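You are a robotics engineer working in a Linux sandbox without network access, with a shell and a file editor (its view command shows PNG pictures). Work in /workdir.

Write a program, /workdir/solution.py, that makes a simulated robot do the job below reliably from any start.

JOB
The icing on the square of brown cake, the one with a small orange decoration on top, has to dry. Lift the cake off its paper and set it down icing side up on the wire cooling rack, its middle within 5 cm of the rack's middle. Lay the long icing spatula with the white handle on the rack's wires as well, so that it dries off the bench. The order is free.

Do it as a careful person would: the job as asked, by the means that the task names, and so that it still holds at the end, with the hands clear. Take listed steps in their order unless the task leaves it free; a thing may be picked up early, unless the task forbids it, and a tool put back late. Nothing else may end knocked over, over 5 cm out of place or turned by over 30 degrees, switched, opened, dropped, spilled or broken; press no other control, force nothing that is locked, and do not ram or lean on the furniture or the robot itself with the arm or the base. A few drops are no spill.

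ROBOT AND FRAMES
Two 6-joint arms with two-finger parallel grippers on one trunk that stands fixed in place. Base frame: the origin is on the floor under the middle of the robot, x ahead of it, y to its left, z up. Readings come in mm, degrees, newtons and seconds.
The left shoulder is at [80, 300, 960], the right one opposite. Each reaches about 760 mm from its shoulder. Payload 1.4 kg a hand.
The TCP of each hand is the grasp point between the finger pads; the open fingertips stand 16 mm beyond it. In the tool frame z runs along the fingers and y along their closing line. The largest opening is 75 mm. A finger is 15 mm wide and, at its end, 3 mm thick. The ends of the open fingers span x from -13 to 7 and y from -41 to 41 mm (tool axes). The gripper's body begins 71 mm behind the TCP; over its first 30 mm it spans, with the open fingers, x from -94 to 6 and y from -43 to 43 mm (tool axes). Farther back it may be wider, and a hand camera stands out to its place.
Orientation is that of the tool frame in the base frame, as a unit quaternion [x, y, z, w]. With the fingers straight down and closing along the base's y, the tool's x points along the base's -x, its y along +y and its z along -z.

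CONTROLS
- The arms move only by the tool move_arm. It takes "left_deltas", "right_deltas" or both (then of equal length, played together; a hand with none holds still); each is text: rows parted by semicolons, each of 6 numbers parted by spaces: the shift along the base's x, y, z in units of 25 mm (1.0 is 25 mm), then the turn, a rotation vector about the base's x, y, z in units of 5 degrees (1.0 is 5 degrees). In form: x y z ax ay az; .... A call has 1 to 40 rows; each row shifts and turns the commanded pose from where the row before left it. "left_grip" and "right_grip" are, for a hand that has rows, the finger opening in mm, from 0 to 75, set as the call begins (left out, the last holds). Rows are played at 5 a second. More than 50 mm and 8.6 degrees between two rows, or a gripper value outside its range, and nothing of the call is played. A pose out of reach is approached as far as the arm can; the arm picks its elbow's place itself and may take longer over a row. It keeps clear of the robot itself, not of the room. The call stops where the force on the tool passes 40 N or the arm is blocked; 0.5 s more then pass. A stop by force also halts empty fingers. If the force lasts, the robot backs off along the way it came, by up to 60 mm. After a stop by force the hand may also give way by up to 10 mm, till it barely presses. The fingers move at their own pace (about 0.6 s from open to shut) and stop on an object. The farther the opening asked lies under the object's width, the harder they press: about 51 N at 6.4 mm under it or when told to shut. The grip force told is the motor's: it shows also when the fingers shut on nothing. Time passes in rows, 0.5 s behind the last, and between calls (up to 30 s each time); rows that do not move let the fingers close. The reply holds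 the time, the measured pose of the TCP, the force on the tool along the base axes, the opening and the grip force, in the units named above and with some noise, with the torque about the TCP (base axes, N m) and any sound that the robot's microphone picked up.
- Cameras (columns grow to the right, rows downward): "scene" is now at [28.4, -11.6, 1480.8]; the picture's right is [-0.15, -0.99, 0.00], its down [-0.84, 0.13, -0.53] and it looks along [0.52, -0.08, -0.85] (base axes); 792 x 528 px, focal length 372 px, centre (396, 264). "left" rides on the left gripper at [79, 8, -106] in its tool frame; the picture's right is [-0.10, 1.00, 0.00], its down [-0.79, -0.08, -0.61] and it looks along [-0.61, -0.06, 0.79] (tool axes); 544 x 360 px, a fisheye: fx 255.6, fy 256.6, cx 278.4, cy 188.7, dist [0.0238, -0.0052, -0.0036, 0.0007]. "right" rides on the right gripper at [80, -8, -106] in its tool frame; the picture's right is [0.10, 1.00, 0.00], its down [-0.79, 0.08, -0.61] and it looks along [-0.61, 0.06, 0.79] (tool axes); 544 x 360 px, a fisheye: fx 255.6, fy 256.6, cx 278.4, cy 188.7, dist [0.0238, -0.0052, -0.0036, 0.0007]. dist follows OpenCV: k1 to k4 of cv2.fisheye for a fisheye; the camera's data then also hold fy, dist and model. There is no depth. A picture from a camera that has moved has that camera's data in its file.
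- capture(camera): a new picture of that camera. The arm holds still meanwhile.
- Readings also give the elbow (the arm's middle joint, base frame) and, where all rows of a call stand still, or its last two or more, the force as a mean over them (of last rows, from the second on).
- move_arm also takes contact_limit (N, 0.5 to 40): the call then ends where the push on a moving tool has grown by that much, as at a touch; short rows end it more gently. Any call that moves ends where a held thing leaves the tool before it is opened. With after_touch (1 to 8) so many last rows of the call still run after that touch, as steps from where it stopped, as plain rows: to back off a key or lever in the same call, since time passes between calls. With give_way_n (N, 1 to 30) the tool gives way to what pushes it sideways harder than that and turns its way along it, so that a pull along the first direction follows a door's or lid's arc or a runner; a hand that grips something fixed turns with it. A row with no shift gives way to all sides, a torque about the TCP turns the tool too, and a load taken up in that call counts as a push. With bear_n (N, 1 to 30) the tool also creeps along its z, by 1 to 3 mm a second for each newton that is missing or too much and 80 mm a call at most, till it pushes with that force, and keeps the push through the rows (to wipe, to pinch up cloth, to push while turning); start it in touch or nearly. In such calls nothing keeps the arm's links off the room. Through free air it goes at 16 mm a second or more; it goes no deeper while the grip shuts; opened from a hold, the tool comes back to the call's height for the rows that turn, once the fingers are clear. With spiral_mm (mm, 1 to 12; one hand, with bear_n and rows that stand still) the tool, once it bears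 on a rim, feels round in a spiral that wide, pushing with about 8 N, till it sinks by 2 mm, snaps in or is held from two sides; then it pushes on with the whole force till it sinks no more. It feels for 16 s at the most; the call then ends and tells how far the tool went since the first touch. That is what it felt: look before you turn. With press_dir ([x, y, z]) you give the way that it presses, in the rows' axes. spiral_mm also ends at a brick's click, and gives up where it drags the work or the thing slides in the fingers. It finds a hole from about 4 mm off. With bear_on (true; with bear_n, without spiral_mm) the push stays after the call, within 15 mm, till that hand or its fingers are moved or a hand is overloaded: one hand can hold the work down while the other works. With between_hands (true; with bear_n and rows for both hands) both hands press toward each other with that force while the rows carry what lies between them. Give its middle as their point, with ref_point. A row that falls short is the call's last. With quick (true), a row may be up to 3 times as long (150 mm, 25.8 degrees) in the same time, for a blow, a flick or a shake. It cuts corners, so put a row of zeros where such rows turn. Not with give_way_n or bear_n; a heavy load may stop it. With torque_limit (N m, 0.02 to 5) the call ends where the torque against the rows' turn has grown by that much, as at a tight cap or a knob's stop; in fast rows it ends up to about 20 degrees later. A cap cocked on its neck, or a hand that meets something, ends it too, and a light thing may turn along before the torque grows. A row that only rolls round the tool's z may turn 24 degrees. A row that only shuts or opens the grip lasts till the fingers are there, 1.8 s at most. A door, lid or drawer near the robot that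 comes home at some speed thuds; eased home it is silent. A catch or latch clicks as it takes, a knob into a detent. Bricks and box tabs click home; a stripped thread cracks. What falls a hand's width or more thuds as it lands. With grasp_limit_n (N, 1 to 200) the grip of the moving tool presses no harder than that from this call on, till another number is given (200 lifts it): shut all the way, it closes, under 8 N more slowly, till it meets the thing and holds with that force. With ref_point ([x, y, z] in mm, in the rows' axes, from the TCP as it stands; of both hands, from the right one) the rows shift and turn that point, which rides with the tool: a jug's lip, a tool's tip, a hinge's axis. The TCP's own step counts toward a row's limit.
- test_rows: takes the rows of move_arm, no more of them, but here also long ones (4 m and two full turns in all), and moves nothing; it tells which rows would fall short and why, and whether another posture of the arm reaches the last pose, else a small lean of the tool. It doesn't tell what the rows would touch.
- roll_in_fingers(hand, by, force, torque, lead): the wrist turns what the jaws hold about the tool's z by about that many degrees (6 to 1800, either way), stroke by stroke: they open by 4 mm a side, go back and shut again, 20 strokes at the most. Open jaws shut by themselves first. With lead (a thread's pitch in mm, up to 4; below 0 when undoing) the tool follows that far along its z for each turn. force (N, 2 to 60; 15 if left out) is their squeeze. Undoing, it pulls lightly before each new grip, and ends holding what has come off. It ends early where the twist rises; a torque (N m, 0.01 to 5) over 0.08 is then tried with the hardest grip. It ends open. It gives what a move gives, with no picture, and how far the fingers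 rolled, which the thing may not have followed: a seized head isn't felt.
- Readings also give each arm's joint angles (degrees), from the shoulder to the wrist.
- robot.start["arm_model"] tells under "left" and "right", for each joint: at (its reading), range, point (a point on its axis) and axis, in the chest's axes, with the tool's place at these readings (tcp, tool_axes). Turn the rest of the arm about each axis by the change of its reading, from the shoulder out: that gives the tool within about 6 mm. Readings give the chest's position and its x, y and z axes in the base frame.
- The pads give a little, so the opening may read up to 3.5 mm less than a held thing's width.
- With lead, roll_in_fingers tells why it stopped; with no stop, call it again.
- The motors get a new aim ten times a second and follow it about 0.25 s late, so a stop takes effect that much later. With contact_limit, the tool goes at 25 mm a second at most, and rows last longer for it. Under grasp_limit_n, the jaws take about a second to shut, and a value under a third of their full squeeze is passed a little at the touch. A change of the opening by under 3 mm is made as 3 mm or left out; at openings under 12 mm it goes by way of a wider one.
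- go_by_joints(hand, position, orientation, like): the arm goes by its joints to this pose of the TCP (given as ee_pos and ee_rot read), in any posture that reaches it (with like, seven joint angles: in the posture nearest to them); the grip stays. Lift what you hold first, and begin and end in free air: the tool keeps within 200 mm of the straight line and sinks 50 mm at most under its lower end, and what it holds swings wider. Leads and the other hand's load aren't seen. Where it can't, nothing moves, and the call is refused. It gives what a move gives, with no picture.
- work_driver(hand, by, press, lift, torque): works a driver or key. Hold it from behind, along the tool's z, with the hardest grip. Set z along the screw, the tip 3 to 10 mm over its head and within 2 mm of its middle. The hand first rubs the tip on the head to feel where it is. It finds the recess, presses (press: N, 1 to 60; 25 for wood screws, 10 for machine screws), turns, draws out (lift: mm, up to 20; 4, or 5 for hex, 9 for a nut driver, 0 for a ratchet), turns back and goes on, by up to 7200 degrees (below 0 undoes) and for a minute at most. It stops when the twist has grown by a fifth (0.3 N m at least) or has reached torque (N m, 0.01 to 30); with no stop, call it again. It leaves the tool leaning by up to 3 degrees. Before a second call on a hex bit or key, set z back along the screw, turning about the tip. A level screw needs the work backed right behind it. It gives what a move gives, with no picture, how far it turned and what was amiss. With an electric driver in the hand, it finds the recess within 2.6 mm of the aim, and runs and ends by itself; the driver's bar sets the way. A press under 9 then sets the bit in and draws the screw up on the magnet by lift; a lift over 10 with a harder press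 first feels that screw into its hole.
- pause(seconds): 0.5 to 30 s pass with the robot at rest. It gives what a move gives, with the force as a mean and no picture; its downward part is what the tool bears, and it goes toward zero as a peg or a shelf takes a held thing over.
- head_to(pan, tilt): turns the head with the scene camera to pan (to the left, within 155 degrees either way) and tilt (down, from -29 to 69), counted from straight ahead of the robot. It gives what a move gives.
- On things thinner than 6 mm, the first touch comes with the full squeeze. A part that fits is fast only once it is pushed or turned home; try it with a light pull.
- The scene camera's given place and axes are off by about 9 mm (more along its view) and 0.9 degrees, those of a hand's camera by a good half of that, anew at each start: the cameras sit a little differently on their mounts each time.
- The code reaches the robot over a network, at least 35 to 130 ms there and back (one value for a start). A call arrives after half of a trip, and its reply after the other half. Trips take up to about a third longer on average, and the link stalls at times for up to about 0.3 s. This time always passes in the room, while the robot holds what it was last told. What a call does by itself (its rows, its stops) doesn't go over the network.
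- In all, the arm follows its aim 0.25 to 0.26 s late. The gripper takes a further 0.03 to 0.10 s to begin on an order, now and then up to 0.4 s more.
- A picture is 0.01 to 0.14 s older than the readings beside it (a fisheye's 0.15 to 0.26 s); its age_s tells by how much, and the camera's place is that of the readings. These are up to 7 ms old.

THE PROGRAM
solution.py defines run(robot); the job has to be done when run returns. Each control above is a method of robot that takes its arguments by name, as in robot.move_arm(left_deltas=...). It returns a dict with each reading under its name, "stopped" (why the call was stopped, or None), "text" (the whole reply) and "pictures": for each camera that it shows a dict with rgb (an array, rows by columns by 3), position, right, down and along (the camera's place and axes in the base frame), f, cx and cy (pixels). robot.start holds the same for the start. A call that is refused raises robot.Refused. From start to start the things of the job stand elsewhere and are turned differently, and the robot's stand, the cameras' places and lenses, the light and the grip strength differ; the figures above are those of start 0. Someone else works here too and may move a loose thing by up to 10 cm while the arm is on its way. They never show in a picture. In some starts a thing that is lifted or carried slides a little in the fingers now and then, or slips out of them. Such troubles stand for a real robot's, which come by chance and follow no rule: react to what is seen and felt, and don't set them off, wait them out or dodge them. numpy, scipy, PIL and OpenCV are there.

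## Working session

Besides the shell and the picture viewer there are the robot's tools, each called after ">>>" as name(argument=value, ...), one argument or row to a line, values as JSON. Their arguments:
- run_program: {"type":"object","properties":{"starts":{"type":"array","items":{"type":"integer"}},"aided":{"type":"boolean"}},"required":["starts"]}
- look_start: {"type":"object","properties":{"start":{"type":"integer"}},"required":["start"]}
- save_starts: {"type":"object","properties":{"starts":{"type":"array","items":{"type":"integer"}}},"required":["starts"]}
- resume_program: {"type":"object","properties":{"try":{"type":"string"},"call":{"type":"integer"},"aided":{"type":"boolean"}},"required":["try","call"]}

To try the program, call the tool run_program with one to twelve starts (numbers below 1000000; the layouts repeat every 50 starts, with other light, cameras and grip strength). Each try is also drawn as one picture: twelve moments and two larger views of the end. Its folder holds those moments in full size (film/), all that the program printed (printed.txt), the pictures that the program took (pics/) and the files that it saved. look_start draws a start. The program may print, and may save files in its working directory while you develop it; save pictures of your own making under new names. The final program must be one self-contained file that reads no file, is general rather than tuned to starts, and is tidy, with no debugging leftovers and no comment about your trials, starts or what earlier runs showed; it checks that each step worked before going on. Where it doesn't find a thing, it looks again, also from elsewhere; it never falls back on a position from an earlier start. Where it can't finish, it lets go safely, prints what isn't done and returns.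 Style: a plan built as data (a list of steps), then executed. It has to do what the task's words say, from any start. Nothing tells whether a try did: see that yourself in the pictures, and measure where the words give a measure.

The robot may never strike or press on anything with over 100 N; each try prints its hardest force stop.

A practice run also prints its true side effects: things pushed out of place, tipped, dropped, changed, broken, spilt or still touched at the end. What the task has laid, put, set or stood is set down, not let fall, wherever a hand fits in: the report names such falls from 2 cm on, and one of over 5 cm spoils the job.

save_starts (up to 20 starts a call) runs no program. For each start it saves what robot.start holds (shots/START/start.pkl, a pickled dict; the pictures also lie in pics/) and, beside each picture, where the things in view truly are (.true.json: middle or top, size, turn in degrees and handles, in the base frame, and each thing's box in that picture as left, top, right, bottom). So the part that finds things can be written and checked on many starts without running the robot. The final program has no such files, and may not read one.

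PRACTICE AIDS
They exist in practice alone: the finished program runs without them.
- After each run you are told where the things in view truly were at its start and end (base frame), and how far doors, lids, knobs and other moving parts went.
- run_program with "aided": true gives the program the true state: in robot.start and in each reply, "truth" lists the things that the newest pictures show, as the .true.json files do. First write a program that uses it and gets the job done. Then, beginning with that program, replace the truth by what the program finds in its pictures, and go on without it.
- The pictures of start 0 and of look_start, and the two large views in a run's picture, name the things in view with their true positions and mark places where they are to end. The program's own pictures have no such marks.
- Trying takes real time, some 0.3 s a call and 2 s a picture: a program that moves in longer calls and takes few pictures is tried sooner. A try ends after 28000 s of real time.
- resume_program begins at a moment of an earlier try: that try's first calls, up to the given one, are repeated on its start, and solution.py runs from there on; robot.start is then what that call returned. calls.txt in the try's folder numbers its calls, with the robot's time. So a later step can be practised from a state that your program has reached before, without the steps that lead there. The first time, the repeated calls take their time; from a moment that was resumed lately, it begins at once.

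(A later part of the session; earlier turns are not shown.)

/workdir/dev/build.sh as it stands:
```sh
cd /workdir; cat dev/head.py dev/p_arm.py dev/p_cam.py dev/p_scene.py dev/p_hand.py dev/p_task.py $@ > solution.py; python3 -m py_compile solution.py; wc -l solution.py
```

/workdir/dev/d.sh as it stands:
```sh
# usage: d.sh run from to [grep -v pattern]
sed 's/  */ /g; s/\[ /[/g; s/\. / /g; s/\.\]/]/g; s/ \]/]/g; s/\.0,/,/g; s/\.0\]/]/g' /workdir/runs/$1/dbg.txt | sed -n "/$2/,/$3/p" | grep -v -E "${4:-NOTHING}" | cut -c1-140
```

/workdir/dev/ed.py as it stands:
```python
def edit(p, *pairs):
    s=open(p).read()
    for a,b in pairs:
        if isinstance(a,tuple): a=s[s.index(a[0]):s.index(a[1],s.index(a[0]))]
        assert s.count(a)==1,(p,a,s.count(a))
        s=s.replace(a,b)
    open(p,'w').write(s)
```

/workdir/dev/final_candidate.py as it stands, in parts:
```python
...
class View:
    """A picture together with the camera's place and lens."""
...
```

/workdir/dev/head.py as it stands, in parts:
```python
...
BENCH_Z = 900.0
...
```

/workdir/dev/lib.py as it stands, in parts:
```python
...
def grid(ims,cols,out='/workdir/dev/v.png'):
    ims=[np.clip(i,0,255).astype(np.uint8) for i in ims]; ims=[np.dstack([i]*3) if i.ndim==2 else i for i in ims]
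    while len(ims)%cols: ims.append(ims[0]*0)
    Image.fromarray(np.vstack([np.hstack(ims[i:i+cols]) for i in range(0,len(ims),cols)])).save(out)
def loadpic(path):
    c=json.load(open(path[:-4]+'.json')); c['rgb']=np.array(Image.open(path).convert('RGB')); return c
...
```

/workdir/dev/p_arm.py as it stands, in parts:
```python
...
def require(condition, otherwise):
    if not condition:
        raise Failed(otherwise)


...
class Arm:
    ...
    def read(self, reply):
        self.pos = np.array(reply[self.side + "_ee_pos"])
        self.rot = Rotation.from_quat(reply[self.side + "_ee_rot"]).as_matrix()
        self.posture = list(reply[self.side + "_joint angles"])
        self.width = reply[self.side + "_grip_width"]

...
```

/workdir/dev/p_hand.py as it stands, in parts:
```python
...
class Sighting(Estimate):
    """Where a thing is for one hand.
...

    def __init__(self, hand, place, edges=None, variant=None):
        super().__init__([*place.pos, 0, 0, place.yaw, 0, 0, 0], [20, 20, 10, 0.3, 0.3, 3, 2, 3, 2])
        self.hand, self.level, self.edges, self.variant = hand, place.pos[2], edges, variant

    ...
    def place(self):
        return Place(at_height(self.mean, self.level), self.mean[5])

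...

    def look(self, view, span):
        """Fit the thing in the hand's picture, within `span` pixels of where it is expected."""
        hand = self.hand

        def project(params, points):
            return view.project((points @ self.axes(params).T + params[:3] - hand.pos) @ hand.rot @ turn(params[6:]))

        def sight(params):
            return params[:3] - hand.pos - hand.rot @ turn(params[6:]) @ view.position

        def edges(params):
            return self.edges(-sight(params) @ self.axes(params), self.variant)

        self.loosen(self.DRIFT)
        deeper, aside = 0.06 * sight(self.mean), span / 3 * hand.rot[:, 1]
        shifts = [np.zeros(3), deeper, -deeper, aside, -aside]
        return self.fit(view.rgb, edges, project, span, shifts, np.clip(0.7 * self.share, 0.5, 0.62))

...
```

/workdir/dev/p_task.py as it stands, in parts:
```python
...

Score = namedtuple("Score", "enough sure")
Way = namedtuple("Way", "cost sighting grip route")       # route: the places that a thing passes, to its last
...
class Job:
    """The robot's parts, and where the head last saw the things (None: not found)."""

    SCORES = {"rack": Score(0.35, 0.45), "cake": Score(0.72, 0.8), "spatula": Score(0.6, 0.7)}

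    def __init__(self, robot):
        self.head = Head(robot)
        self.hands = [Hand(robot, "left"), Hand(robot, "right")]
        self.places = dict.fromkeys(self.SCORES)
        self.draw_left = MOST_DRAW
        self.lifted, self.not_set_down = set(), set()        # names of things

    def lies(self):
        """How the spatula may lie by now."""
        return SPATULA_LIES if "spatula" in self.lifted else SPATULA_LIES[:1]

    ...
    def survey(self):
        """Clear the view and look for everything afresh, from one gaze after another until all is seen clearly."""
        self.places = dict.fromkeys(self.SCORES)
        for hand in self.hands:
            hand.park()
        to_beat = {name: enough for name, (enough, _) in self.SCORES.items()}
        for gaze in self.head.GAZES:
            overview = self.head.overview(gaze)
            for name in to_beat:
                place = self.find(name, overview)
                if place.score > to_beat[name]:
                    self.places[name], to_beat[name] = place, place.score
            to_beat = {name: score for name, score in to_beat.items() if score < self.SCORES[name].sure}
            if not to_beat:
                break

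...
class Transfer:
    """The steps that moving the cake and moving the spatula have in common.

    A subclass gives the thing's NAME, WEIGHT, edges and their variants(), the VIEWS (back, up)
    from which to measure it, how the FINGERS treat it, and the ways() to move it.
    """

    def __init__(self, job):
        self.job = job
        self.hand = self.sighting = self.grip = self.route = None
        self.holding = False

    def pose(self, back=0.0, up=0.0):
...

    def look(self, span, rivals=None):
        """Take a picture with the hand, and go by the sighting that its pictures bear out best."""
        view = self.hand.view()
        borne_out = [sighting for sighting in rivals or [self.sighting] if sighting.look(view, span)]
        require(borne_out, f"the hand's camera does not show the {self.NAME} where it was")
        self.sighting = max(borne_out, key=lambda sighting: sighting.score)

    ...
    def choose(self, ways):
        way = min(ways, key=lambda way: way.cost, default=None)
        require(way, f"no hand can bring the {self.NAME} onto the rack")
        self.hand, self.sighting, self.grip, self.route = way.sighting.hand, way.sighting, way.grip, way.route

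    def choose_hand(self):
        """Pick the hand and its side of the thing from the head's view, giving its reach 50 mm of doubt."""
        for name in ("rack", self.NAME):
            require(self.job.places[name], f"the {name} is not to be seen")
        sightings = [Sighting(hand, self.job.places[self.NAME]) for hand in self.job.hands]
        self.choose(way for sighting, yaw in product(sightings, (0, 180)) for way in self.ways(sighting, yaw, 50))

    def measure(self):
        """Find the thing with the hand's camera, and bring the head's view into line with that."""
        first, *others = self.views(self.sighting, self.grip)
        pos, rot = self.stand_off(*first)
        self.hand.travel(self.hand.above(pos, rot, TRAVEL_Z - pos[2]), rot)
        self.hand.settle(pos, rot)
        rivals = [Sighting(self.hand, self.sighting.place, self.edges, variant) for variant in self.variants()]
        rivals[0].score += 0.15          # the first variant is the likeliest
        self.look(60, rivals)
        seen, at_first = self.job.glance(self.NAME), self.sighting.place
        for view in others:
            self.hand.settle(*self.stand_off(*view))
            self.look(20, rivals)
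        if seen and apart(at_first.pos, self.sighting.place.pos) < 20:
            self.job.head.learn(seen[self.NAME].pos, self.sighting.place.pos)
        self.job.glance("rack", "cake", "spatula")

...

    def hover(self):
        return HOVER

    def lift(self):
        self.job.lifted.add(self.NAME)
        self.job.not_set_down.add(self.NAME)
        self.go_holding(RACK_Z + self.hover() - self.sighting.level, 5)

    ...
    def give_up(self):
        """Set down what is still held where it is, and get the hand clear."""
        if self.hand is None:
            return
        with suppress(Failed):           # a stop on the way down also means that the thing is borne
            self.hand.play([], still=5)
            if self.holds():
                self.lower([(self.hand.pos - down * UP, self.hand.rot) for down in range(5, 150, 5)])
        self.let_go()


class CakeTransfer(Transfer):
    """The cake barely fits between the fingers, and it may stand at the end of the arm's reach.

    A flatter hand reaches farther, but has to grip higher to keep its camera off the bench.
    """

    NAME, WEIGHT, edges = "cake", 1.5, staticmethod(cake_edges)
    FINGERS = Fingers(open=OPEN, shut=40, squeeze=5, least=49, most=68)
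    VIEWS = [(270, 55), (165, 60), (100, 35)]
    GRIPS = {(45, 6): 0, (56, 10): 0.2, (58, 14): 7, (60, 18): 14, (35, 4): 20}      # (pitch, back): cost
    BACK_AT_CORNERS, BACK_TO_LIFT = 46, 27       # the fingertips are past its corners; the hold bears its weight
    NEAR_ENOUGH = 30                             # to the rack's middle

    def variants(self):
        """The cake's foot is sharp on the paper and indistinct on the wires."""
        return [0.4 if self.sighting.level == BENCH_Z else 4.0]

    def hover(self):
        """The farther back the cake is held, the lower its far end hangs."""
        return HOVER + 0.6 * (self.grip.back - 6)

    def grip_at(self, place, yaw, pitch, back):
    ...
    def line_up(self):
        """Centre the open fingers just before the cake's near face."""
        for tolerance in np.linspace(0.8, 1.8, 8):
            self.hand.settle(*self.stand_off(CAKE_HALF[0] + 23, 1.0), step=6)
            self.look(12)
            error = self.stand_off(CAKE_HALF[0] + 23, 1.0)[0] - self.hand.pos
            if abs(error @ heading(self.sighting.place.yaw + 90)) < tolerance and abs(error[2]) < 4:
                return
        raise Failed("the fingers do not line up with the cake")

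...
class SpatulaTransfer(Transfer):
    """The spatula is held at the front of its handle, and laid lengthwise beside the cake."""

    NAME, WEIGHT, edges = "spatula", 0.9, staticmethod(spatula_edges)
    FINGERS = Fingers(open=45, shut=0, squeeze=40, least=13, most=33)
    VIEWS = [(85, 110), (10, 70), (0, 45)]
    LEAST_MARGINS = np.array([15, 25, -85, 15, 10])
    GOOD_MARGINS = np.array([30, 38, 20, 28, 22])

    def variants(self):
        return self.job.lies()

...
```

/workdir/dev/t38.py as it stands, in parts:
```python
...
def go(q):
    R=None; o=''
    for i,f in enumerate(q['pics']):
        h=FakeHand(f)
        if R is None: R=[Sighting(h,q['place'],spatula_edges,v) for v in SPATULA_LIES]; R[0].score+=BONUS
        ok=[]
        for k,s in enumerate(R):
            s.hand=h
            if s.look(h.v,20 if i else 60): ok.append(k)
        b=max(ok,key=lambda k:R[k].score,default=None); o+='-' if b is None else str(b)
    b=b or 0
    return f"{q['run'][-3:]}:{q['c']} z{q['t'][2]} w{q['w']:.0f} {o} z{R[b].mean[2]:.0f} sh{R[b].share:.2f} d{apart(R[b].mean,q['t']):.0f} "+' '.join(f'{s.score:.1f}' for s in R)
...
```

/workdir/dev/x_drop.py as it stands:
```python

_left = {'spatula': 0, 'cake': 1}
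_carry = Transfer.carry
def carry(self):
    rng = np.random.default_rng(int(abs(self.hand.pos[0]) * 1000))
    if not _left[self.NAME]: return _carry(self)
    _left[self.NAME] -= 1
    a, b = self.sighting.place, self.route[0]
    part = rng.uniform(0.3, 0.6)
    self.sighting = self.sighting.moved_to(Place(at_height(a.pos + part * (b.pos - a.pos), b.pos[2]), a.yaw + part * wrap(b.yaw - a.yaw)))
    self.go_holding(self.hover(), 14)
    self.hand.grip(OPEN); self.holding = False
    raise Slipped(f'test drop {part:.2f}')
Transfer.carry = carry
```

View /workdir/dev/v.png

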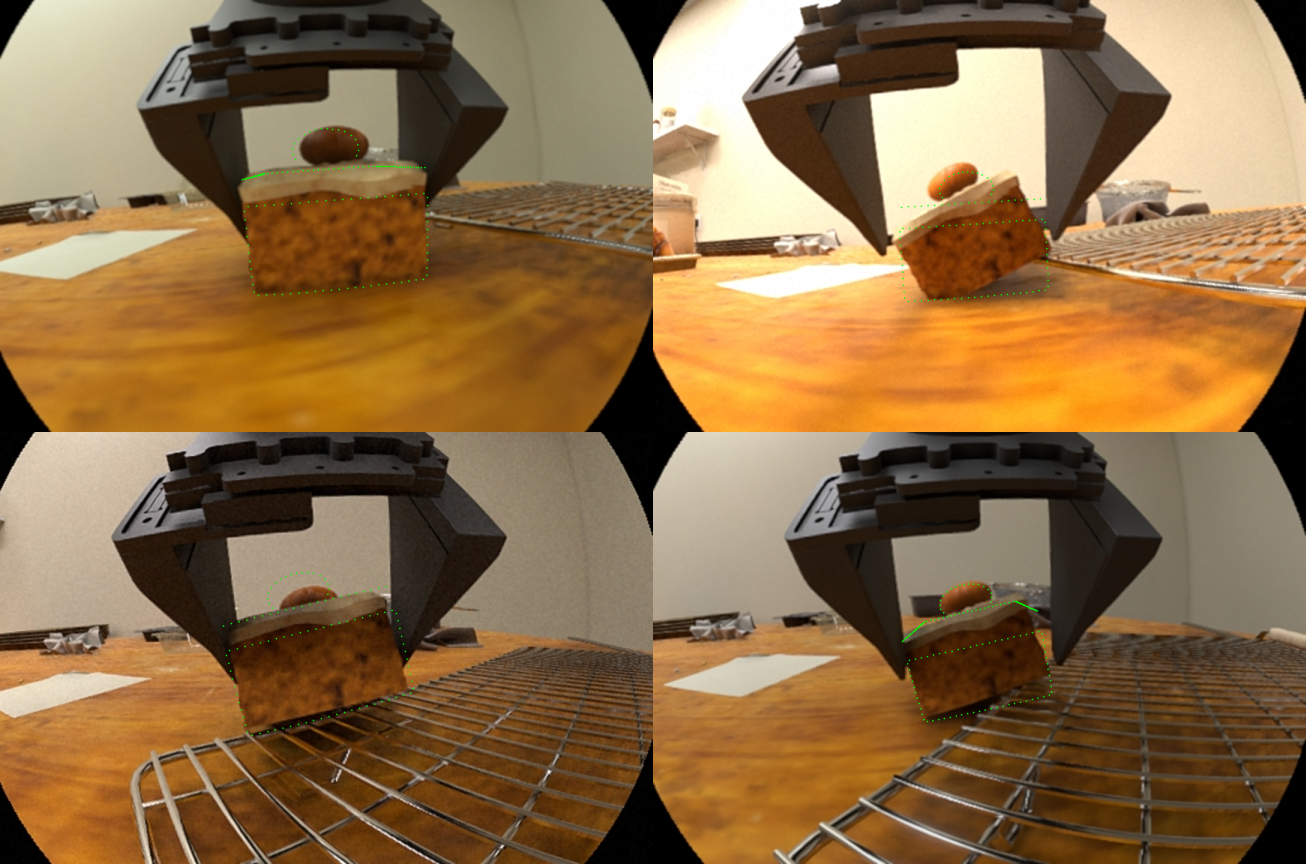

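```bash
cd /workdir; sh dev/d.sh 039_start158 '^GIVE_UP' '^FAILED' 'spat| mv |grip|learn' | head -8
python3 - <<'E'
exec(open('dev/ed.py').read())
edit('dev/p_hand.py',
('''    def __init__(self, hand, place, edges=None, variant=None):
        super().__init__([*place.pos, 0, 0, place.yaw, 0, 0, 0], [20, 20, 10, 0.3, 0.3, 3, 2, 3, 2])
''','''    def __init__(self, hand, place, edges=None, variant=None, lean=0.3):
        super().__init__([*place.pos, place.roll, 0, place.yaw, 0, 0, 0], [20, 20, 10, lean, lean, 3, 2, 3, 2])
'''),
('''    def look(self, view, span):
        """Fit the thing in the hand's picture, within `span` pixels of where it is expected."""
''','''    def look(self, view, span, enough):
        """Fit the thing in the hand's picture, within `span` pixels of where it is expected.

        The share `enough` of its outline has to be found, or less if little of it showed before.
        """
'''),
('np.clip(0.7 * self.share, 0.5, 0.62))','min(max(0.7 * self.share, 0.5), enough))'))
edit('dev/p_task.py',
('''    A subclass gives the thing's NAME, WEIGHT, edges and their variants(), the VIEWS (back, up)
''','''    A subclass gives the thing's NAME and WEIGHT, the rivals() as to how it lies, the VIEWS (back, up)
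'''),
('def look(self, span, rivals=None):','def look(self, span, rivals=None, enough=0.62):'),
('sighting.look(view, span)]','sighting.look(view, span, enough)]'),
('''        rivals = [Sighting(self.hand, self.sighting.place, self.edges, variant) for variant in self.variants()]
        rivals[0].score += 0.15          # the first variant is the likeliest
''','''        rivals = self.rivals(self.sighting.place)
        rivals[0].score += 0.15          # the first is the likeliest
'''),
('NAME, WEIGHT, edges = "cake", 1.5, staticmethod(cake_edges)','NAME, WEIGHT = "cake", 1.5'),
('NAME, WEIGHT, edges = "spatula", 0.9, staticmethod(spatula_edges)','NAME, WEIGHT = "spatula", 0.9'),
(('''    def variants(self):
        """The cake''','    def hover(self):\n        """The far'),'''    def rivals(self, place):
        """The cake's foot is sharp on the paper and indistinct on the wires. After a fall it may lean on the rim."""
        if self.NAME in self.job.not_set_down:
            return [Sighting(self.hand, place._replace(roll=roll), cake_edges, 2.0, lean=8) for roll in (0, 20, -20)]
        return [Sighting(self.hand, place, cake_edges, 0.4 if place.pos[2] == BENCH_Z else 4.0)]

'''),
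('''    def variants(self):
        return self.job.lies()
''','''    def rivals(self, place):
        return [Sighting(self.hand, place, spatula_edges, lie) for lie in self.job.lies()]
'''),
('''                self.look(12)
                require(apart''','''                self.look(12, enough=0.48)
                require(apart'''),
('''        to_beat = {name: enough for name, (enough, _) in self.SCORES.items()}
''','''        to_beat = {name: scores.fallen if name in self.not_set_down else scores.enough
                   for name, scores in self.SCORES.items()}
'''),
('Score = namedtuple("Score", "enough sure")','Score = namedtuple("Score", "fallen enough sure")         # what has fallen may lean, and match less well'),
('Score(0.35, 0.45), "cake": Score(0.72, 0.8), "spatula": Score(0.6, 0.7)','Score(0.35, 0.35, 0.45), "cake": Score(0.6, 0.72, 0.8), "spatula": Score(0.55, 0.6, 0.7)'))
E
sed -i 's/20 if i else 60)/20 if i else 60,0.62)/' dev/t38.py; sh dev/build.sh dev/x_dbg.py dev/x_drop.py
```

```text
GIVE_UP call 41 {'cake': [707, 268, 935], 'tula': [552, -288, 915], 'rack': [621, 49, 909]}
SURVEY call 46 {'cake': [707, 268, 935], 'tula': [552, -288, 915], 'rack': [621, 49, 909]}
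 rack [619.5 49.5 918] 110 s0.85
 cake [732.5 284 900] 59 s0.78
 cake [739.5 284 900] 44 s0.74
 cake [736.5 284 900] 59 s0.77
 cake [736.5 286.5 900] 59 s0.74
 cake [731.5 282.5 900] 58 s0.77
1259 solution.py
```

>>> run_program(
  starts=[150,160,162,163,166,167],
  aided=true,
)

```text
start 150: the program ran to its end; ended at 233 s after 116 calls; force stops 0; side effects: none; picture: runs/041_start150/film.png
truly, at the start (base frame, mm): pumpkin cake middle [773.0, 303.0, 925.0]; cooling rack top [545.0, -27.0, 918.0], turned 136.0 degrees; icing spatula middle [658.0, -335.0, 915.0], turned -10.0 degrees; cooling rack middle [545.0, -27.0, 909.0], turned 136.0 degrees; flour sack middle [455.0, 490.0, 553.0], turned -90.0 degrees; cinnamon roll middle [502.0, 689.0, 929.0]
truly, at the end (base frame, mm): pumpkin cake middle [550.0, -30.0, 942.0]; cooling rack top [545.0, -27.0, 918.0], turned 136.0 degrees; icing spatula middle [490.0, -101.0, 933.0], turned -41.0 degrees; cinnamon roll middle [502.0, 689.0, 929.0]
carry: test drop 0.47
done: the cake stands icing side up on the middle of the rack
done: the spatula lies on the rack's wires

start 160: the program ran to its end; ended at 203 s after 111 calls; force stops 0; side effects: none; picture: runs/041_start160/film.png
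truly, at the start (base frame, mm): pumpkin cake middle [773.0, 303.0, 925.0]; cooling rack top [650.0, -12.0, 918.0], turned 15.0 degrees; icing spatula middle [523.0, -325.0, 915.0], turned 2.0 degrees; flour sack middle [455.0, 490.0, 553.0], turned -90.0 degrees; cooling rack middle [650.0, -12.0, 909.0], turned 15.0 degrees; icing crumb middle [686.0, 501.0, 901.0], turned -10.0 degrees; cinnamon roll middle [502.0, 689.0, 929.0]
truly, at the end (base frame, mm): pumpkin cake middle [658.0, -8.0, 942.0]; cooling rack top [650.0, -11.0, 918.0], turned 15.0 degrees; icing spatula middle [683.0, -100.0, 933.0], turned 10.0 degrees; cinnamon roll middle [502.0, 689.0, 929.0]
carry: test drop 0.55
done: the cake stands icing side up on the middle of the rack
done: the spatula lies on the rack's wires

start 162: the program ran to its end; ended at 257 s after 128 calls; force stops 0; side effects: none; picture: runs/041_start162/film.png
truly, at the start (base frame, mm): pumpkin cake middle [773.0, 303.0, 925.0]; cooling rack top [601.0, -95.0, 918.0], turned 119.0 degrees; icing spatula middle [703.0, -386.0, 915.0], turned 3.0 degrees; cooling rack middle [601.0, -95.0, 909.0], turned 119.0 degrees; flour sack middle [455.0, 490.0, 553.0], turned -90.0 degrees; cinnamon roll middle [502.0, 689.0, 929.0]
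truly, at the end (base frame, mm): pumpkin cake middle [600.0, -95.0, 943.0]; cooling rack top [600.0, -96.0, 918.0], turned 120.0 degrees; icing spatula middle [515.0, -143.0, 933.0], turned -61.0 degrees; cinnamon roll middle [502.0, 689.0, 929.0]
carry: test drop 0.56
done: the cake stands icing side up on the middle of the rack
done: the spatula lies on the rack's wires

start 163: the program ran to its end; ended at 212 s after 111 calls; force stops 0; side effects: none; picture: runs/041_start163/film.png
truly, at the start (base frame, mm): pumpkin cake middle [773.0, 253.0, 925.0]; cooling rack top [528.0, -100.0, 918.0], turned -178.0 degrees; icing spatula middle [608.0, -339.0, 915.0], turned 5.0 degrees; cooling rack middle [528.0, -100.0, 909.0], turned -178.0 degrees; flour sack middle [455.0, 440.0, 553.0], turned -90.0 degrees; cinnamon roll middle [502.0, 639.0, 929.0]
truly, at the end (base frame, mm): pumpkin cake middle [529.0, -106.0, 942.0]; cooling rack top [528.0, -100.0, 918.0], turned -178.0 degrees; icing spatula middle [544.0, -188.0, 933.0], turned -3.0 degrees; cinnamon roll middle [502.0, 639.0, 929.0]; cinnamon roll middle [505.0, 783.0, 929.0]
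carry: test drop 0.32
done: the cake stands icing side up on the middle of the rack
done: the spatula lies on the rack's wires

start 166: the program ran to its end; ended at 225 s after 123 calls; force stops 0; side effects: none; picture: runs/041_start166/film.png
truly, at the start (base frame, mm): pumpkin cake middle [723.0, 353.0, 925.0]; cooling rack top [578.0, 15.0, 918.0], turned -90.0 degrees; icing spatula middle [606.0, -258.0, 915.0], turned -7.0 degrees; cooling rack middle [578.0, 15.0, 909.0], turned -90.0 degrees
truly, at the end (base frame, mm): pumpkin cake middle [585.0, 22.0, 942.0]; cooling rack top [578.0, 15.0, 918.0], turned -90.0 degrees; icing spatula middle [616.0, -104.0, 933.0], turned -34.0 degrees; cinnamon roll middle [452.0, 739.0, 929.0]
carry: test drop 0.59
lift: stopped in row 6 (right hand): the held thing left the tool; the commanded pose is now the measured one
done: the cake stands icing side up on the middle of the rack
done: the spatula lies on the rack's wires

start 167: the program ran to its end; ended at 140 s after 75 calls; force stops 0; side effects: none; picture: runs/041_start167/film.png
truly, at the start (base frame, mm): pumpkin cake middle [723.0, 353.0, 925.0]; cooling rack top [605.0, 2.0, 918.0], turned -68.0 degrees; icing spatula middle [586.0, -312.0, 915.0], turned 18.0 degrees; cinnamon roll middle [452.0, 739.0, 929.0]
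truly, at the end (base frame, mm): pumpkin cake middle [688.0, 241.0, 931.0]; cooling rack top [605.0, 2.0, 918.0], turned -68.0 degrees; icing spatula middle [520.0, -6.0, 933.0], turned 101.0 degrees; cinnamon roll middle [452.0, 739.0, 929.0]
carry: test drop 0.32
choose_hand: no hand can bring the cake onto the rack
choose_hand: no hand can bring the cake onto the rack
choose_hand: no hand can bring the cake onto the rack
choose_hand: no hand can bring the cake onto the rack
choose_hand: no hand can bring the cake onto the rack
choose_hand: no hand can bring the cake onto the rack
choose_hand: no hand can bring the cake onto the rack
choose_hand: no hand can bring the cake onto the rack
choose_hand: no hand can bring the cake onto the rack
NOT done: the cake stands icing side up on the middle of the rack
done: the spatula lies on the rack's wires
NOT set down: the cake slipped and lies where it fell
```

```bash
cd /workdir; sh dev/d.sh 041_start167 '^GIVE_UP' '^FAILED' 'spat| mv |grip|learn' | head -8; for s in 150 160 162 163 166; do grep -m1 '^GIVE_UP' runs/041_start$s/dbg.txt | cut -c1-45; done
python3 - <<'E'
exec(open('dev/lib.py').read())
ims=[]
for r,p in(('041_start167',(688,241,931)),('039_start158',(707,268,935))):
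    v=View(loadpic(sorted(glob.glob(f'runs/{r}/pics/*scene.png'))[-1])); x,y=v.project(np.array(p,float)).astype(int)
    ims.append(cv2.resize(v.rgb[y-40:y+50,x-50:x+50],None,fx=4,fy=4,interpolation=cv2.INTER_CUBIC))
grid(ims,2)
E
```

```text
GIVE_UP call 31 {'cake': [688, 241, 932], 'tula': [586, -312, 915], 'rack': [605, 2, 909]}
SURVEY call 36 {'cake': [688, 241, 931], 'tula': [586, -312, 915], 'rack': [605, 2, 909]}
 rack [598 0 918] 112 s0.84
 cake [703.5 248 900] 80 s0.89
CHOOSE_HAND call 40 {'cake': [688, 241, 931], 'tula': [586, -312, 915], 'rack': [605, 2, 909]}
FAILED
GIVE_UP call 40 
SURVEY call 40 
GIVE_UP call 41 {'cake': [651.0, 151.0, 924.0
GIVE_UP call 42 {'cake': [698.0, 133.0, 942.0
GIVE_UP call 42 {'cake': [680.0, 92.0, 933.0]
GIVE_UP call 40 {'cake': [666.0, 139.0, 924.0
GIVE_UP call 27 {'cake': [642.0, 158.0, 942.0
```

View /workdir/dev/v.png

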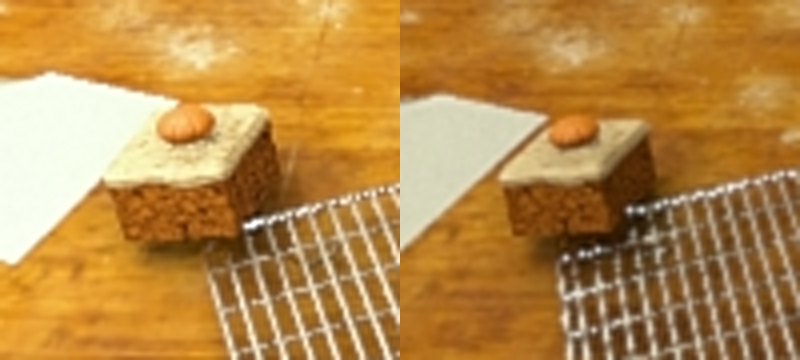

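```bash
cd /workdir; python3 - <<'E'
exec(open('dev/ed.py').read())
edit('dev/p_task.py',
(('        sightings = [Sighting(hand, self.job.places[self.NAME])','    def measure'),'''        place, ways = self.job.places[self.NAME], []
        for error in self.YAW_ERRORS:
            sightings = [Sighting(hand, place._replace(yaw=place.yaw + error)) for hand in self.job.hands]
            ways = ways or [way for sighting in sightings for yaw in (0, 180) for way in self.ways(sighting, yaw, 50)]
        self.choose(ways)

'''),
('''    def __init__(self, job):
''','''    YAW_ERRORS = [0]

    def __init__(self, job):
'''),
('''    NEAR_ENOUGH = 30                             # to the rack's middle
''','''    NEAR_ENOUGH = 30                             # to the rack's middle
    YAW_ERRORS = [0, 90]                         # the head may take its long side for its short one
'''))
E
sh dev/build.sh dev/x_dbg.py
```

```text
1251 solution.py
```

>>> run_program(
  starts=[168,169,170,171,172,173,174,175,176,178,179,180],
)

```text
start 168: the program ran to its end; ended at 143 s after 79 calls; force stops 0; side effects: none; picture: runs/042_start168/film.png
truly, at the start (base frame, mm): pumpkin cake middle [773.0, 303.0, 925.0]; cooling rack top [622.0, 0.0, 918.0], turned 150.0 degrees; icing spatula middle [600.0, -303.0, 915.0], turned 2.0 degrees; flour sack middle [455.0, 490.0, 553.0], turned -90.0 degrees; cooling rack middle [622.0, 0.0, 909.0], turned 150.0 degrees; cinnamon roll middle [502.0, 689.0, 929.0]
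truly, at the end (base frame, mm): pumpkin cake middle [621.0, -7.0, 942.0]; icing spatula middle [581.0, -84.0, 933.0], turned -31.0 degrees; cinnamon roll middle [502.0, 689.0, 929.0]
done: the cake stands icing side up on the middle of the rack
done: the spatula lies on the rack's wires

start 169: the program ran to its end; ended at 162 s after 90 calls; force stops 0; side effects: none; picture: runs/042_start169/film.png
truly, at the start (base frame, mm): pumpkin cake middle [773.0, 303.0, 925.0]; cooling rack top [627.0, -11.0, 918.0], turned 5.0 degrees; icing spatula middle [619.0, -330.0, 915.0], turned -10.0 degrees; flour sack middle [455.0, 490.0, 553.0], turned -90.0 degrees; cooling rack middle [627.0, -11.0, 909.0], turned 5.0 degrees; cinnamon roll middle [502.0, 689.0, 929.0]
truly, at the end (base frame, mm): pumpkin cake middle [631.0, -12.0, 942.0]; cooling rack top [627.0, -11.0, 918.0], turned 5.0 degrees; icing spatula middle [646.0, -103.0, 933.0], turned -1.0 degrees; cinnamon roll middle [502.0, 689.0, 929.0]
done: the cake stands icing side up on the middle of the rack
done: the spatula lies on the rack's wires

start 170: the program ran to its end; ended at 130 s after 69 calls; force stops 0; side effects: none; picture: runs/042_start170/film.png
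truly, at the start (base frame, mm): pumpkin cake middle [773.0, 353.0, 925.0]; cooling rack top [656.0, 60.0, 918.0], turned -161.0 degrees; icing spatula middle [604.0, -271.0, 915.0], turned -43.0 degrees; cooling rack middle [656.0, 60.0, 909.0], turned -161.0 degrees; flour sack middle [455.0, 540.0, 553.0], turned -90.0 degrees
truly, at the end (base frame, mm): pumpkin cake middle [671.0, 64.0, 942.0]; cooling rack top [656.0, 60.0, 918.0], turned -161.0 degrees; icing spatula middle [696.0, -24.0, 933.0], turned 15.0 degrees; cinnamon roll middle [502.0, 739.0, 929.0]
done: the cake stands icing side up on the middle of the rack
done: the spatula lies on the rack's wires

start 171: the program ran to its end; ended at 178 s after 90 calls; force stops 0; side effects: none; picture: runs/042_start171/film.png
truly, at the start (base frame, mm): pumpkin cake middle [773.0, 353.0, 925.0]; cooling rack top [617.0, 84.0, 918.0], turned -17.0 degrees; icing spatula middle [695.0, -302.0, 915.0], turned -42.0 degrees; cooling rack middle [617.0, 84.0, 909.0], turned -17.0 degrees; flour sack middle [455.0, 540.0, 553.0], turned -90.0 degrees
truly, at the end (base frame, mm): pumpkin cake middle [619.0, 78.0, 942.0]; icing spatula middle [592.0, 0.0, 933.0], turned -19.0 degrees; cinnamon roll middle [502.0, 739.0, 929.0]
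done: the cake stands icing side up on the middle of the rack
done: the spatula lies on the rack's wires

start 172: the program ran to its end; ended at 147 s after 76 calls; force stops 0; side effects: none; picture: runs/042_start172/film.png
truly, at the start (base frame, mm): pumpkin cake middle [773.0, 303.0, 925.0]; cooling rack top [596.0, -16.0, 918.0], turned -93.0 degrees; icing spatula middle [599.0, -329.0, 915.0], turned 3.0 degrees; cooling rack middle [596.0, -16.0, 909.0], turned -93.0 degrees; flour sack middle [455.0, 490.0, 553.0], turned -90.0 degrees; icing crumb middle [686.0, 501.0, 901.0], turned -10.0 degrees; cinnamon roll middle [502.0, 689.0, 929.0]
truly, at the end (base frame, mm): pumpkin cake middle [608.0, -18.0, 942.0]; cooling rack top [596.0, -16.0, 918.0], turned -93.0 degrees; icing spatula middle [613.0, -145.0, 933.0], turned -38.0 degrees; cinnamon roll middle [502.0, 689.0, 929.0]
done: the cake stands icing side up on the middle of the rack
done: the spatula lies on the rack's wires

start 173: the program ran to its end; ended at 135 s after 78 calls; force stops 0; side effects: none; picture: runs/042_start173/film.png
truly, at the start (base frame, mm): pumpkin cake middle [773.0, 303.0, 925.0]; cooling rack top [527.0, 30.0, 918.0], turned 0.0 degrees; icing spatula middle [505.0, -207.0, 915.0], turned 16.0 degrees; cooling rack middle [527.0, 30.0, 909.0], turned 0.0 degrees; flour sack middle [455.0, 490.0, 553.0], turned -90.0 degrees; cinnamon roll middle [502.0, 689.0, 929.0]
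truly, at the end (base frame, mm): pumpkin cake middle [533.0, 30.0, 942.0]; icing spatula middle [531.0, -55.0, 933.0], turned 0.0 degrees; cinnamon roll middle [502.0, 689.0, 929.0]
done: the cake stands icing side up on the middle of the rack
done: the spatula lies on the rack's wires

start 174: the program ran to its end; ended at 148 s after 79 calls; force stops 0; side effects: none; picture: runs/042_start174/film.png
truly, at the start (base frame, mm): pumpkin cake middle [773.0, 303.0, 925.0]; cooling rack top [562.0, -51.0, 918.0], turned -100.0 degrees; icing spatula middle [657.0, -295.0, 915.0], turned -2.0 degrees; cooling rack middle [562.0, -51.0, 909.0], turned -100.0 degrees; flour sack middle [455.0, 490.0, 553.0], turned -90.0 degrees; cinnamon roll middle [502.0, 689.0, 929.0]
truly, at the end (base frame, mm): pumpkin cake middle [569.0, -50.0, 942.0]; cooling rack top [562.0, -51.0, 918.0], turned -100.0 degrees; icing spatula middle [650.0, -78.0, 933.0], turned 62.0 degrees; cinnamon roll middle [502.0, 689.0, 929.0]
done: the cake stands icing side up on the middle of the rack
done: the spatula lies on the rack's wires

start 175: the program ran to its end; ended at 150 s after 82 calls; force stops 0; side effects: none; picture: runs/042_start175/film.png
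truly, at the start (base frame, mm): pumpkin cake middle [773.0, 253.0, 925.0]; cooling rack top [613.0, -83.0, 918.0], turned 133.0 degrees; icing spatula middle [657.0, -370.0, 915.0], turned -2.0 degrees; cooling rack middle [613.0, -83.0, 909.0], turned 133.0 degrees; flour sack middle [455.0, 440.0, 553.0], turned -90.0 degrees; cinnamon roll middle [502.0, 639.0, 929.0]
truly, at the end (base frame, mm): pumpkin cake middle [609.0, -83.0, 942.0]; cooling rack top [613.0, -83.0, 918.0], turned 133.0 degrees; icing spatula middle [547.0, -139.0, 933.0], turned -49.0 degrees; cinnamon roll middle [502.0, 639.0, 929.0]; cinnamon roll middle [505.0, 783.0, 929.0]
done: the cake stands icing side up on the middle of the rack
done: the spatula lies on the rack's wires

start 176: the program ran to its end; ended at 129 s after 68 calls; force stops 0; side effects: none; picture: runs/042_start176/film.png
truly, at the start (base frame, mm): pumpkin cake middle [723.0, 353.0, 925.0]; cooling rack top [542.0, 57.0, 918.0], turned -27.0 degrees; icing spatula middle [456.0, -288.0, 915.0], turned -23.0 degrees; cooling rack middle [542.0, 57.0, 909.0], turned -27.0 degrees; paper square middle [732.0, 371.0, 901.0], its own corners [[684.0, 458.0, 900.0], [640.0, 339.0, 900.0], [787.0, 278.0, 900.0], [790.0, 418.0, 905.0]], 100% lying open
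truly, at the end (base frame, mm): pumpkin cake middle [556.0, 62.0, 942.0]; icing spatula middle [516.0, -24.0, 933.0], turned -27.0 degrees
done: the cake stands icing side up on the middle of the rack
done: the spatula lies on the rack's wires

start 178: the program ran to its end; ended at 137 s after 73 calls; force stops 0; side effects: none; picture: runs/042_start178/film.png
truly, at the start (base frame, mm): pumpkin cake middle [773.0, 303.0, 925.0]; cooling rack top [610.0, -16.0, 918.0], turned 132.0 degrees; icing spatula middle [592.0, -348.0, 915.0], turned -14.0 degrees; flour sack middle [455.0, 490.0, 553.0], turned -90.0 degrees; cooling rack middle [610.0, -16.0, 909.0], turned 132.0 degrees; cinnamon roll middle [502.0, 689.0, 929.0]
truly, at the end (base frame, mm): pumpkin cake middle [613.0, -17.0, 942.0]; cooling rack top [610.0, -16.0, 918.0], turned 132.0 degrees; icing spatula middle [559.0, -111.0, 933.0], turned -40.0 degrees; cinnamon roll middle [502.0, 689.0, 929.0]
done: the cake stands icing side up on the middle of the rack
done: the spatula lies on the rack's wires

start 179: the program ran to its end; ended at 139 s after 68 calls; force stops 0; side effects: none; picture: runs/042_start179/film.png
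truly, at the start (base frame, mm): pumpkin cake middle [723.0, 353.0, 925.0]; cooling rack top [650.0, 34.0, 918.0], turned -86.0 degrees; icing spatula middle [610.0, -274.0, 915.0], turned 25.0 degrees; cooling rack middle [650.0, 34.0, 909.0], turned -86.0 degrees
truly, at the end (base frame, mm): pumpkin cake middle [661.0, 33.0, 942.0]; cooling rack top [650.0, 34.0, 918.0], turned -86.0 degrees; icing spatula middle [701.0, -58.0, 933.0], turned 34.0 degrees; cinnamon roll middle [452.0, 739.0, 929.0]
done: the cake stands icing side up on the middle of the rack
done: the spatula lies on the rack's wires

start 180: the program ran to its end; ended at 128 s after 71 calls; force stops 0; side effects: none; picture: runs/042_start180/film.png
truly, at the start (base frame, mm): pumpkin cake middle [723.0, 353.0, 925.0]; cooling rack top [561.0, 11.0, 918.0], turned -85.0 degrees; icing spatula middle [530.0, -268.0, 915.0], turned -11.0 degrees; cooling rack middle [561.0, 11.0, 909.0], turned -85.0 degrees
truly, at the end (base frame, mm): pumpkin cake middle [561.0, 9.0, 942.0]; cooling rack top [561.0, 11.0, 918.0], turned -85.0 degrees; icing spatula middle [609.0, -113.0, 933.0], turned -29.0 degrees; cinnamon roll middle [452.0, 739.0, 929.0]
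done: the cake stands icing side up on the middle of the rack
done: the spatula lies on the rack's wires
```

```bash
cd /workdir; ls runs/042_start172 runs/042_start172/film; python3 - <<'E'
exec(open('dev/lib.py').read())
ims=[]
for r,p in(('042_start172',(600,-60,918)),('042_start180',(570,-40,918)),('042_start179',(660,0,918))):
    v=View(loadpic(sorted(glob.glob(f'runs/{r}/pics/*scene.png'))[-1])); x,y=v.project(np.array(p,float)).astype(int)
    ims.append(cv2.resize(v.rgb[y-95:y+85,x-145:x+125],None,fx=2,fy=2,interpolation=cv2.INTER_CUBIC))
grid(ims,3)
E
```

```text
runs/042_start172:
calls.txt
dbg.txt
film
film.png
pics
printed.txt
solution.py

runs/042_start172/film:
00_0s.png
01_11s.png
02_21s.png
03_26s.png
04_52s.png
05_63s.png
06_82s.png
07_91s.png
08_103s.png
09_117s.png
10_146s.png
11_147s.png
```

View /workdir/dev/v.png

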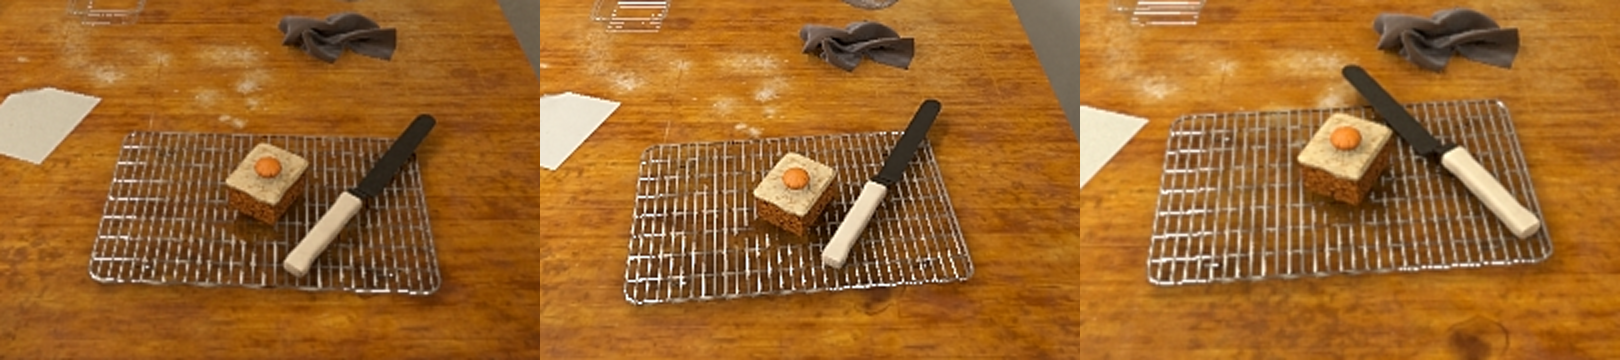

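```bash
cd /workdir; sh dev/build.sh; awk 'length>120{print FILENAME": "FNR": "length}' solution.py; grep -n -i -E "dbg|debug|truth|open\(|trial|start [0-9]|test" solution.py; python3 - <<'E'
import ast,re,collections
s=open('solution.py').read(); t=ast.parse(s)
names=set()
for n in ast.walk(t):
    if isinstance(n,(ast.FunctionDef,ast.ClassDef)): names.add(n.name)
    if isinstance(n,ast.Name) and isinstance(n.ctx,ast.Store): names.add(n.id)
    if isinstance(n,ast.Attribute) and isinstance(n.ctx,ast.Store): names.add(n.attr)
    if isinstance(n,ast.alias): names.add(n.asname or n.name)
print([n for n in names if len(re.findall(r'\b'+n+r'\b',s))<2])
E
sed -n '/^# -* the steps/,/^class Transfer/p;/^# -* the plan/,$p' solution.py
```

```text
1202 solution.py
175:        """Go by the joints' shortest way, which never leaves the arm's reach."""
1182:def is_open(task, job):
1192:        task = next((task for task in PLAN if attempts[task.goal] and is_open(task, job)), None)
[]
# --------------------------------------------------------------- the steps

Score = namedtuple("Score", "fallen enough sure")         # what has fallen may lean, and match less well
Way = namedtuple("Way", "cost sighting grip route")       # route: the places that a thing passes, to its last
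Fingers = namedtuple("Fingers", "open shut squeeze least most")     # least, most: their width on a good hold


class Job:
    """The robot's parts, and where the head last saw the things (None: not found)."""

    SCORES = {"rack": Score(0.35, 0.35, 0.45), "cake": Score(0.6, 0.72, 0.8), "spatula": Score(0.55, 0.6, 0.7)}

    def __init__(self, robot):
        self.head = Head(robot)
        self.hands = [Hand(robot, "left"), Hand(robot, "right")]
        self.places = dict.fromkeys(self.SCORES)
        self.draw_left = MOST_DRAW
        self.lifted, self.not_set_down = set(), set()        # names of things

    def lies(self):
        """How the spatula may lie by now."""
        return SPATULA_LIES if "spatula" in self.lifted else SPATULA_LIES[:1]

    def find(self, name, overview):
        if name == "rack":
            return overview.rack()
        if name == "cake":
            return overview.cake(self.places["rack"])
        return max((overview.spatula(self.places["rack"], lie) for lie in self.lies()), key=lambda place: place.score)

    def survey(self):
        """Clear the view and look for everything afresh, from one gaze after another until all is seen clearly."""
        self.places = dict.fromkeys(self.SCORES)
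        for hand in self.hands:
            hand.park()
        to_beat = {name: scores.fallen if name in self.not_set_down else scores.enough
                   for name, scores in self.SCORES.items()}
        for gaze in self.head.GAZES:
            overview = self.head.overview(gaze)
            for name in to_beat:
                place = self.find(name, overview)
                if place.score > to_beat[name]:
                    self.places[name], to_beat[name] = place, place.score
            to_beat = {name: score for name, score in to_beat.items() if score < self.SCORES[name].sure}
            if not to_beat:
                break

    def glance(self, *names):
        """Look once, past the working arm. Return the things that are seen clearly, or dimly where they were."""
        overview, seen = self.head.overview(), {}
        for name in names:
            place, before = self.find(name, overview), self.places[name]
            if place.score > self.SCORES[name].sure:
                seen[name] = self.places[name] = place
            elif before and apart(place.pos, before.pos) < 5:
                seen[name] = before
        return seen

    def floor(self, points, margin):
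        """The height of what lies under some points, or within a margin beside them."""
        rack, spatula = self.places["rack"], self.places["spatula"]
        if spatula and outside(spatula, SPATULA_HALF, points).min() < margin + 5:
            return spatula.pos[2] + SPATULA_HEIGHT
        return RACK_Z if outside(rack, RACK_HALF, points).min() < margin else BENCH_Z

    def cake_is_placed(self):
        rack, cake = self.places["rack"], self.places["cake"]
        return bool(rack and cake and apart(rack.pos, cake.pos) < 42)

    def spatula_is_placed(self):
        rack, cake, spatula = (self.places[name] for name in ("rack", "cake", "spatula"))
        return bool(rack and spatula and np.all(spatula_margins(spatula, rack, cake) > (-15, 10, -110, 0, -np.inf)))


def spatula_margins(spatula, rack, cake):
    """How far its butt, heel and tip lie within the rack's rim, and it and the fingers on it from the cake."""
    within = -outside(rack, RACK_HALF, along(spatula, [-SPATULA_HALF[0], 0.0, SPATULA_HALF[0]]))
    if cake is None:
        return np.r_[within, np.inf, np.inf]
    line = np.r_[SPATULA_BALANCE, SPATULA_LINE]
    away = outside(cake, CAKE_HALF, along(spatula, line))
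    return np.r_[within, away.min() - SPATULA_HALF[1], away[0] - FINGER_ROOM]


class Transfer:
# ---------------------------------------------------------------- the plan

Task = namedtuple("Task", "goal is_done transfer steps")

PLAN = [
    Task("the cake stands icing side up on the middle of the rack", Job.cake_is_placed, CakeTransfer,
         ["choose_hand", "measure", "choose_way", "draw_near", "take", "lift", "carry",
          "check_rack", "set_down", "let_go"]),
    Task("the spatula lies on the rack's wires", Job.spatula_is_placed, SpatulaTransfer,
         ["choose_hand", "measure", "choose_way", "leave_rim", "reach_round", "take", "lift", "carry",
          "set_down", "let_go"]),
]
ATTEMPTS = 10


def perform(robot, action):
    """Run one step; tell why, if it fails."""
    try:
        action()
    except (Failed, robot.Refused) as trouble:
        print(f"{action.__name__}: {trouble}")
        return False
    return True


def is_open(task, job):
    """A thing that has merely fallen into its place is set down anew."""
    return not task.is_done(job) or task.transfer.NAME in job.not_set_down


def run(robot):
    job = Job(robot)
    attempts = {task.goal: ATTEMPTS for task in PLAN}
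    while True:
        perform(robot, job.survey)
        task = next((task for task in PLAN if attempts[task.goal] and is_open(task, job)), None)
        if task is None:
            break
        attempts[task.goal] -= 1
        transfer = task.transfer(job)
        if not all(perform(robot, getattr(transfer, step)) for step in task.steps):
            perform(robot, transfer.give_up)
    for task in PLAN:
        print("done:" if task.is_done(job) else "NOT done:", task.goal)
    for name in job.not_set_down:
        print(f"NOT set down: the {name} slipped and lies where it fell")
```

```bash
cd /workdir; sed -i 's/is_open(/needs_work(/' dev/p_task.py; python3 - <<'E'
exec(open('dev/ed.py').read())
edit('dev/p_task.py',
('self.lifted, self.not_set_down = set(), set()        # names of things','self.handled, self.not_set_down = set(), set()       # names of things'),
('in self.lifted else','in self.handled else'),
('self.job.lifted.add','self.job.handled.add'),
('''        if self.hand is None:
''','''        self.job.handled.add(self.NAME)
        if self.hand is None:
'''))
E
sh dev/build.sh; grep -n lifted solution.py; cp solution.py dev/final_candidate.py
```

```text
1203 solution.py
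```

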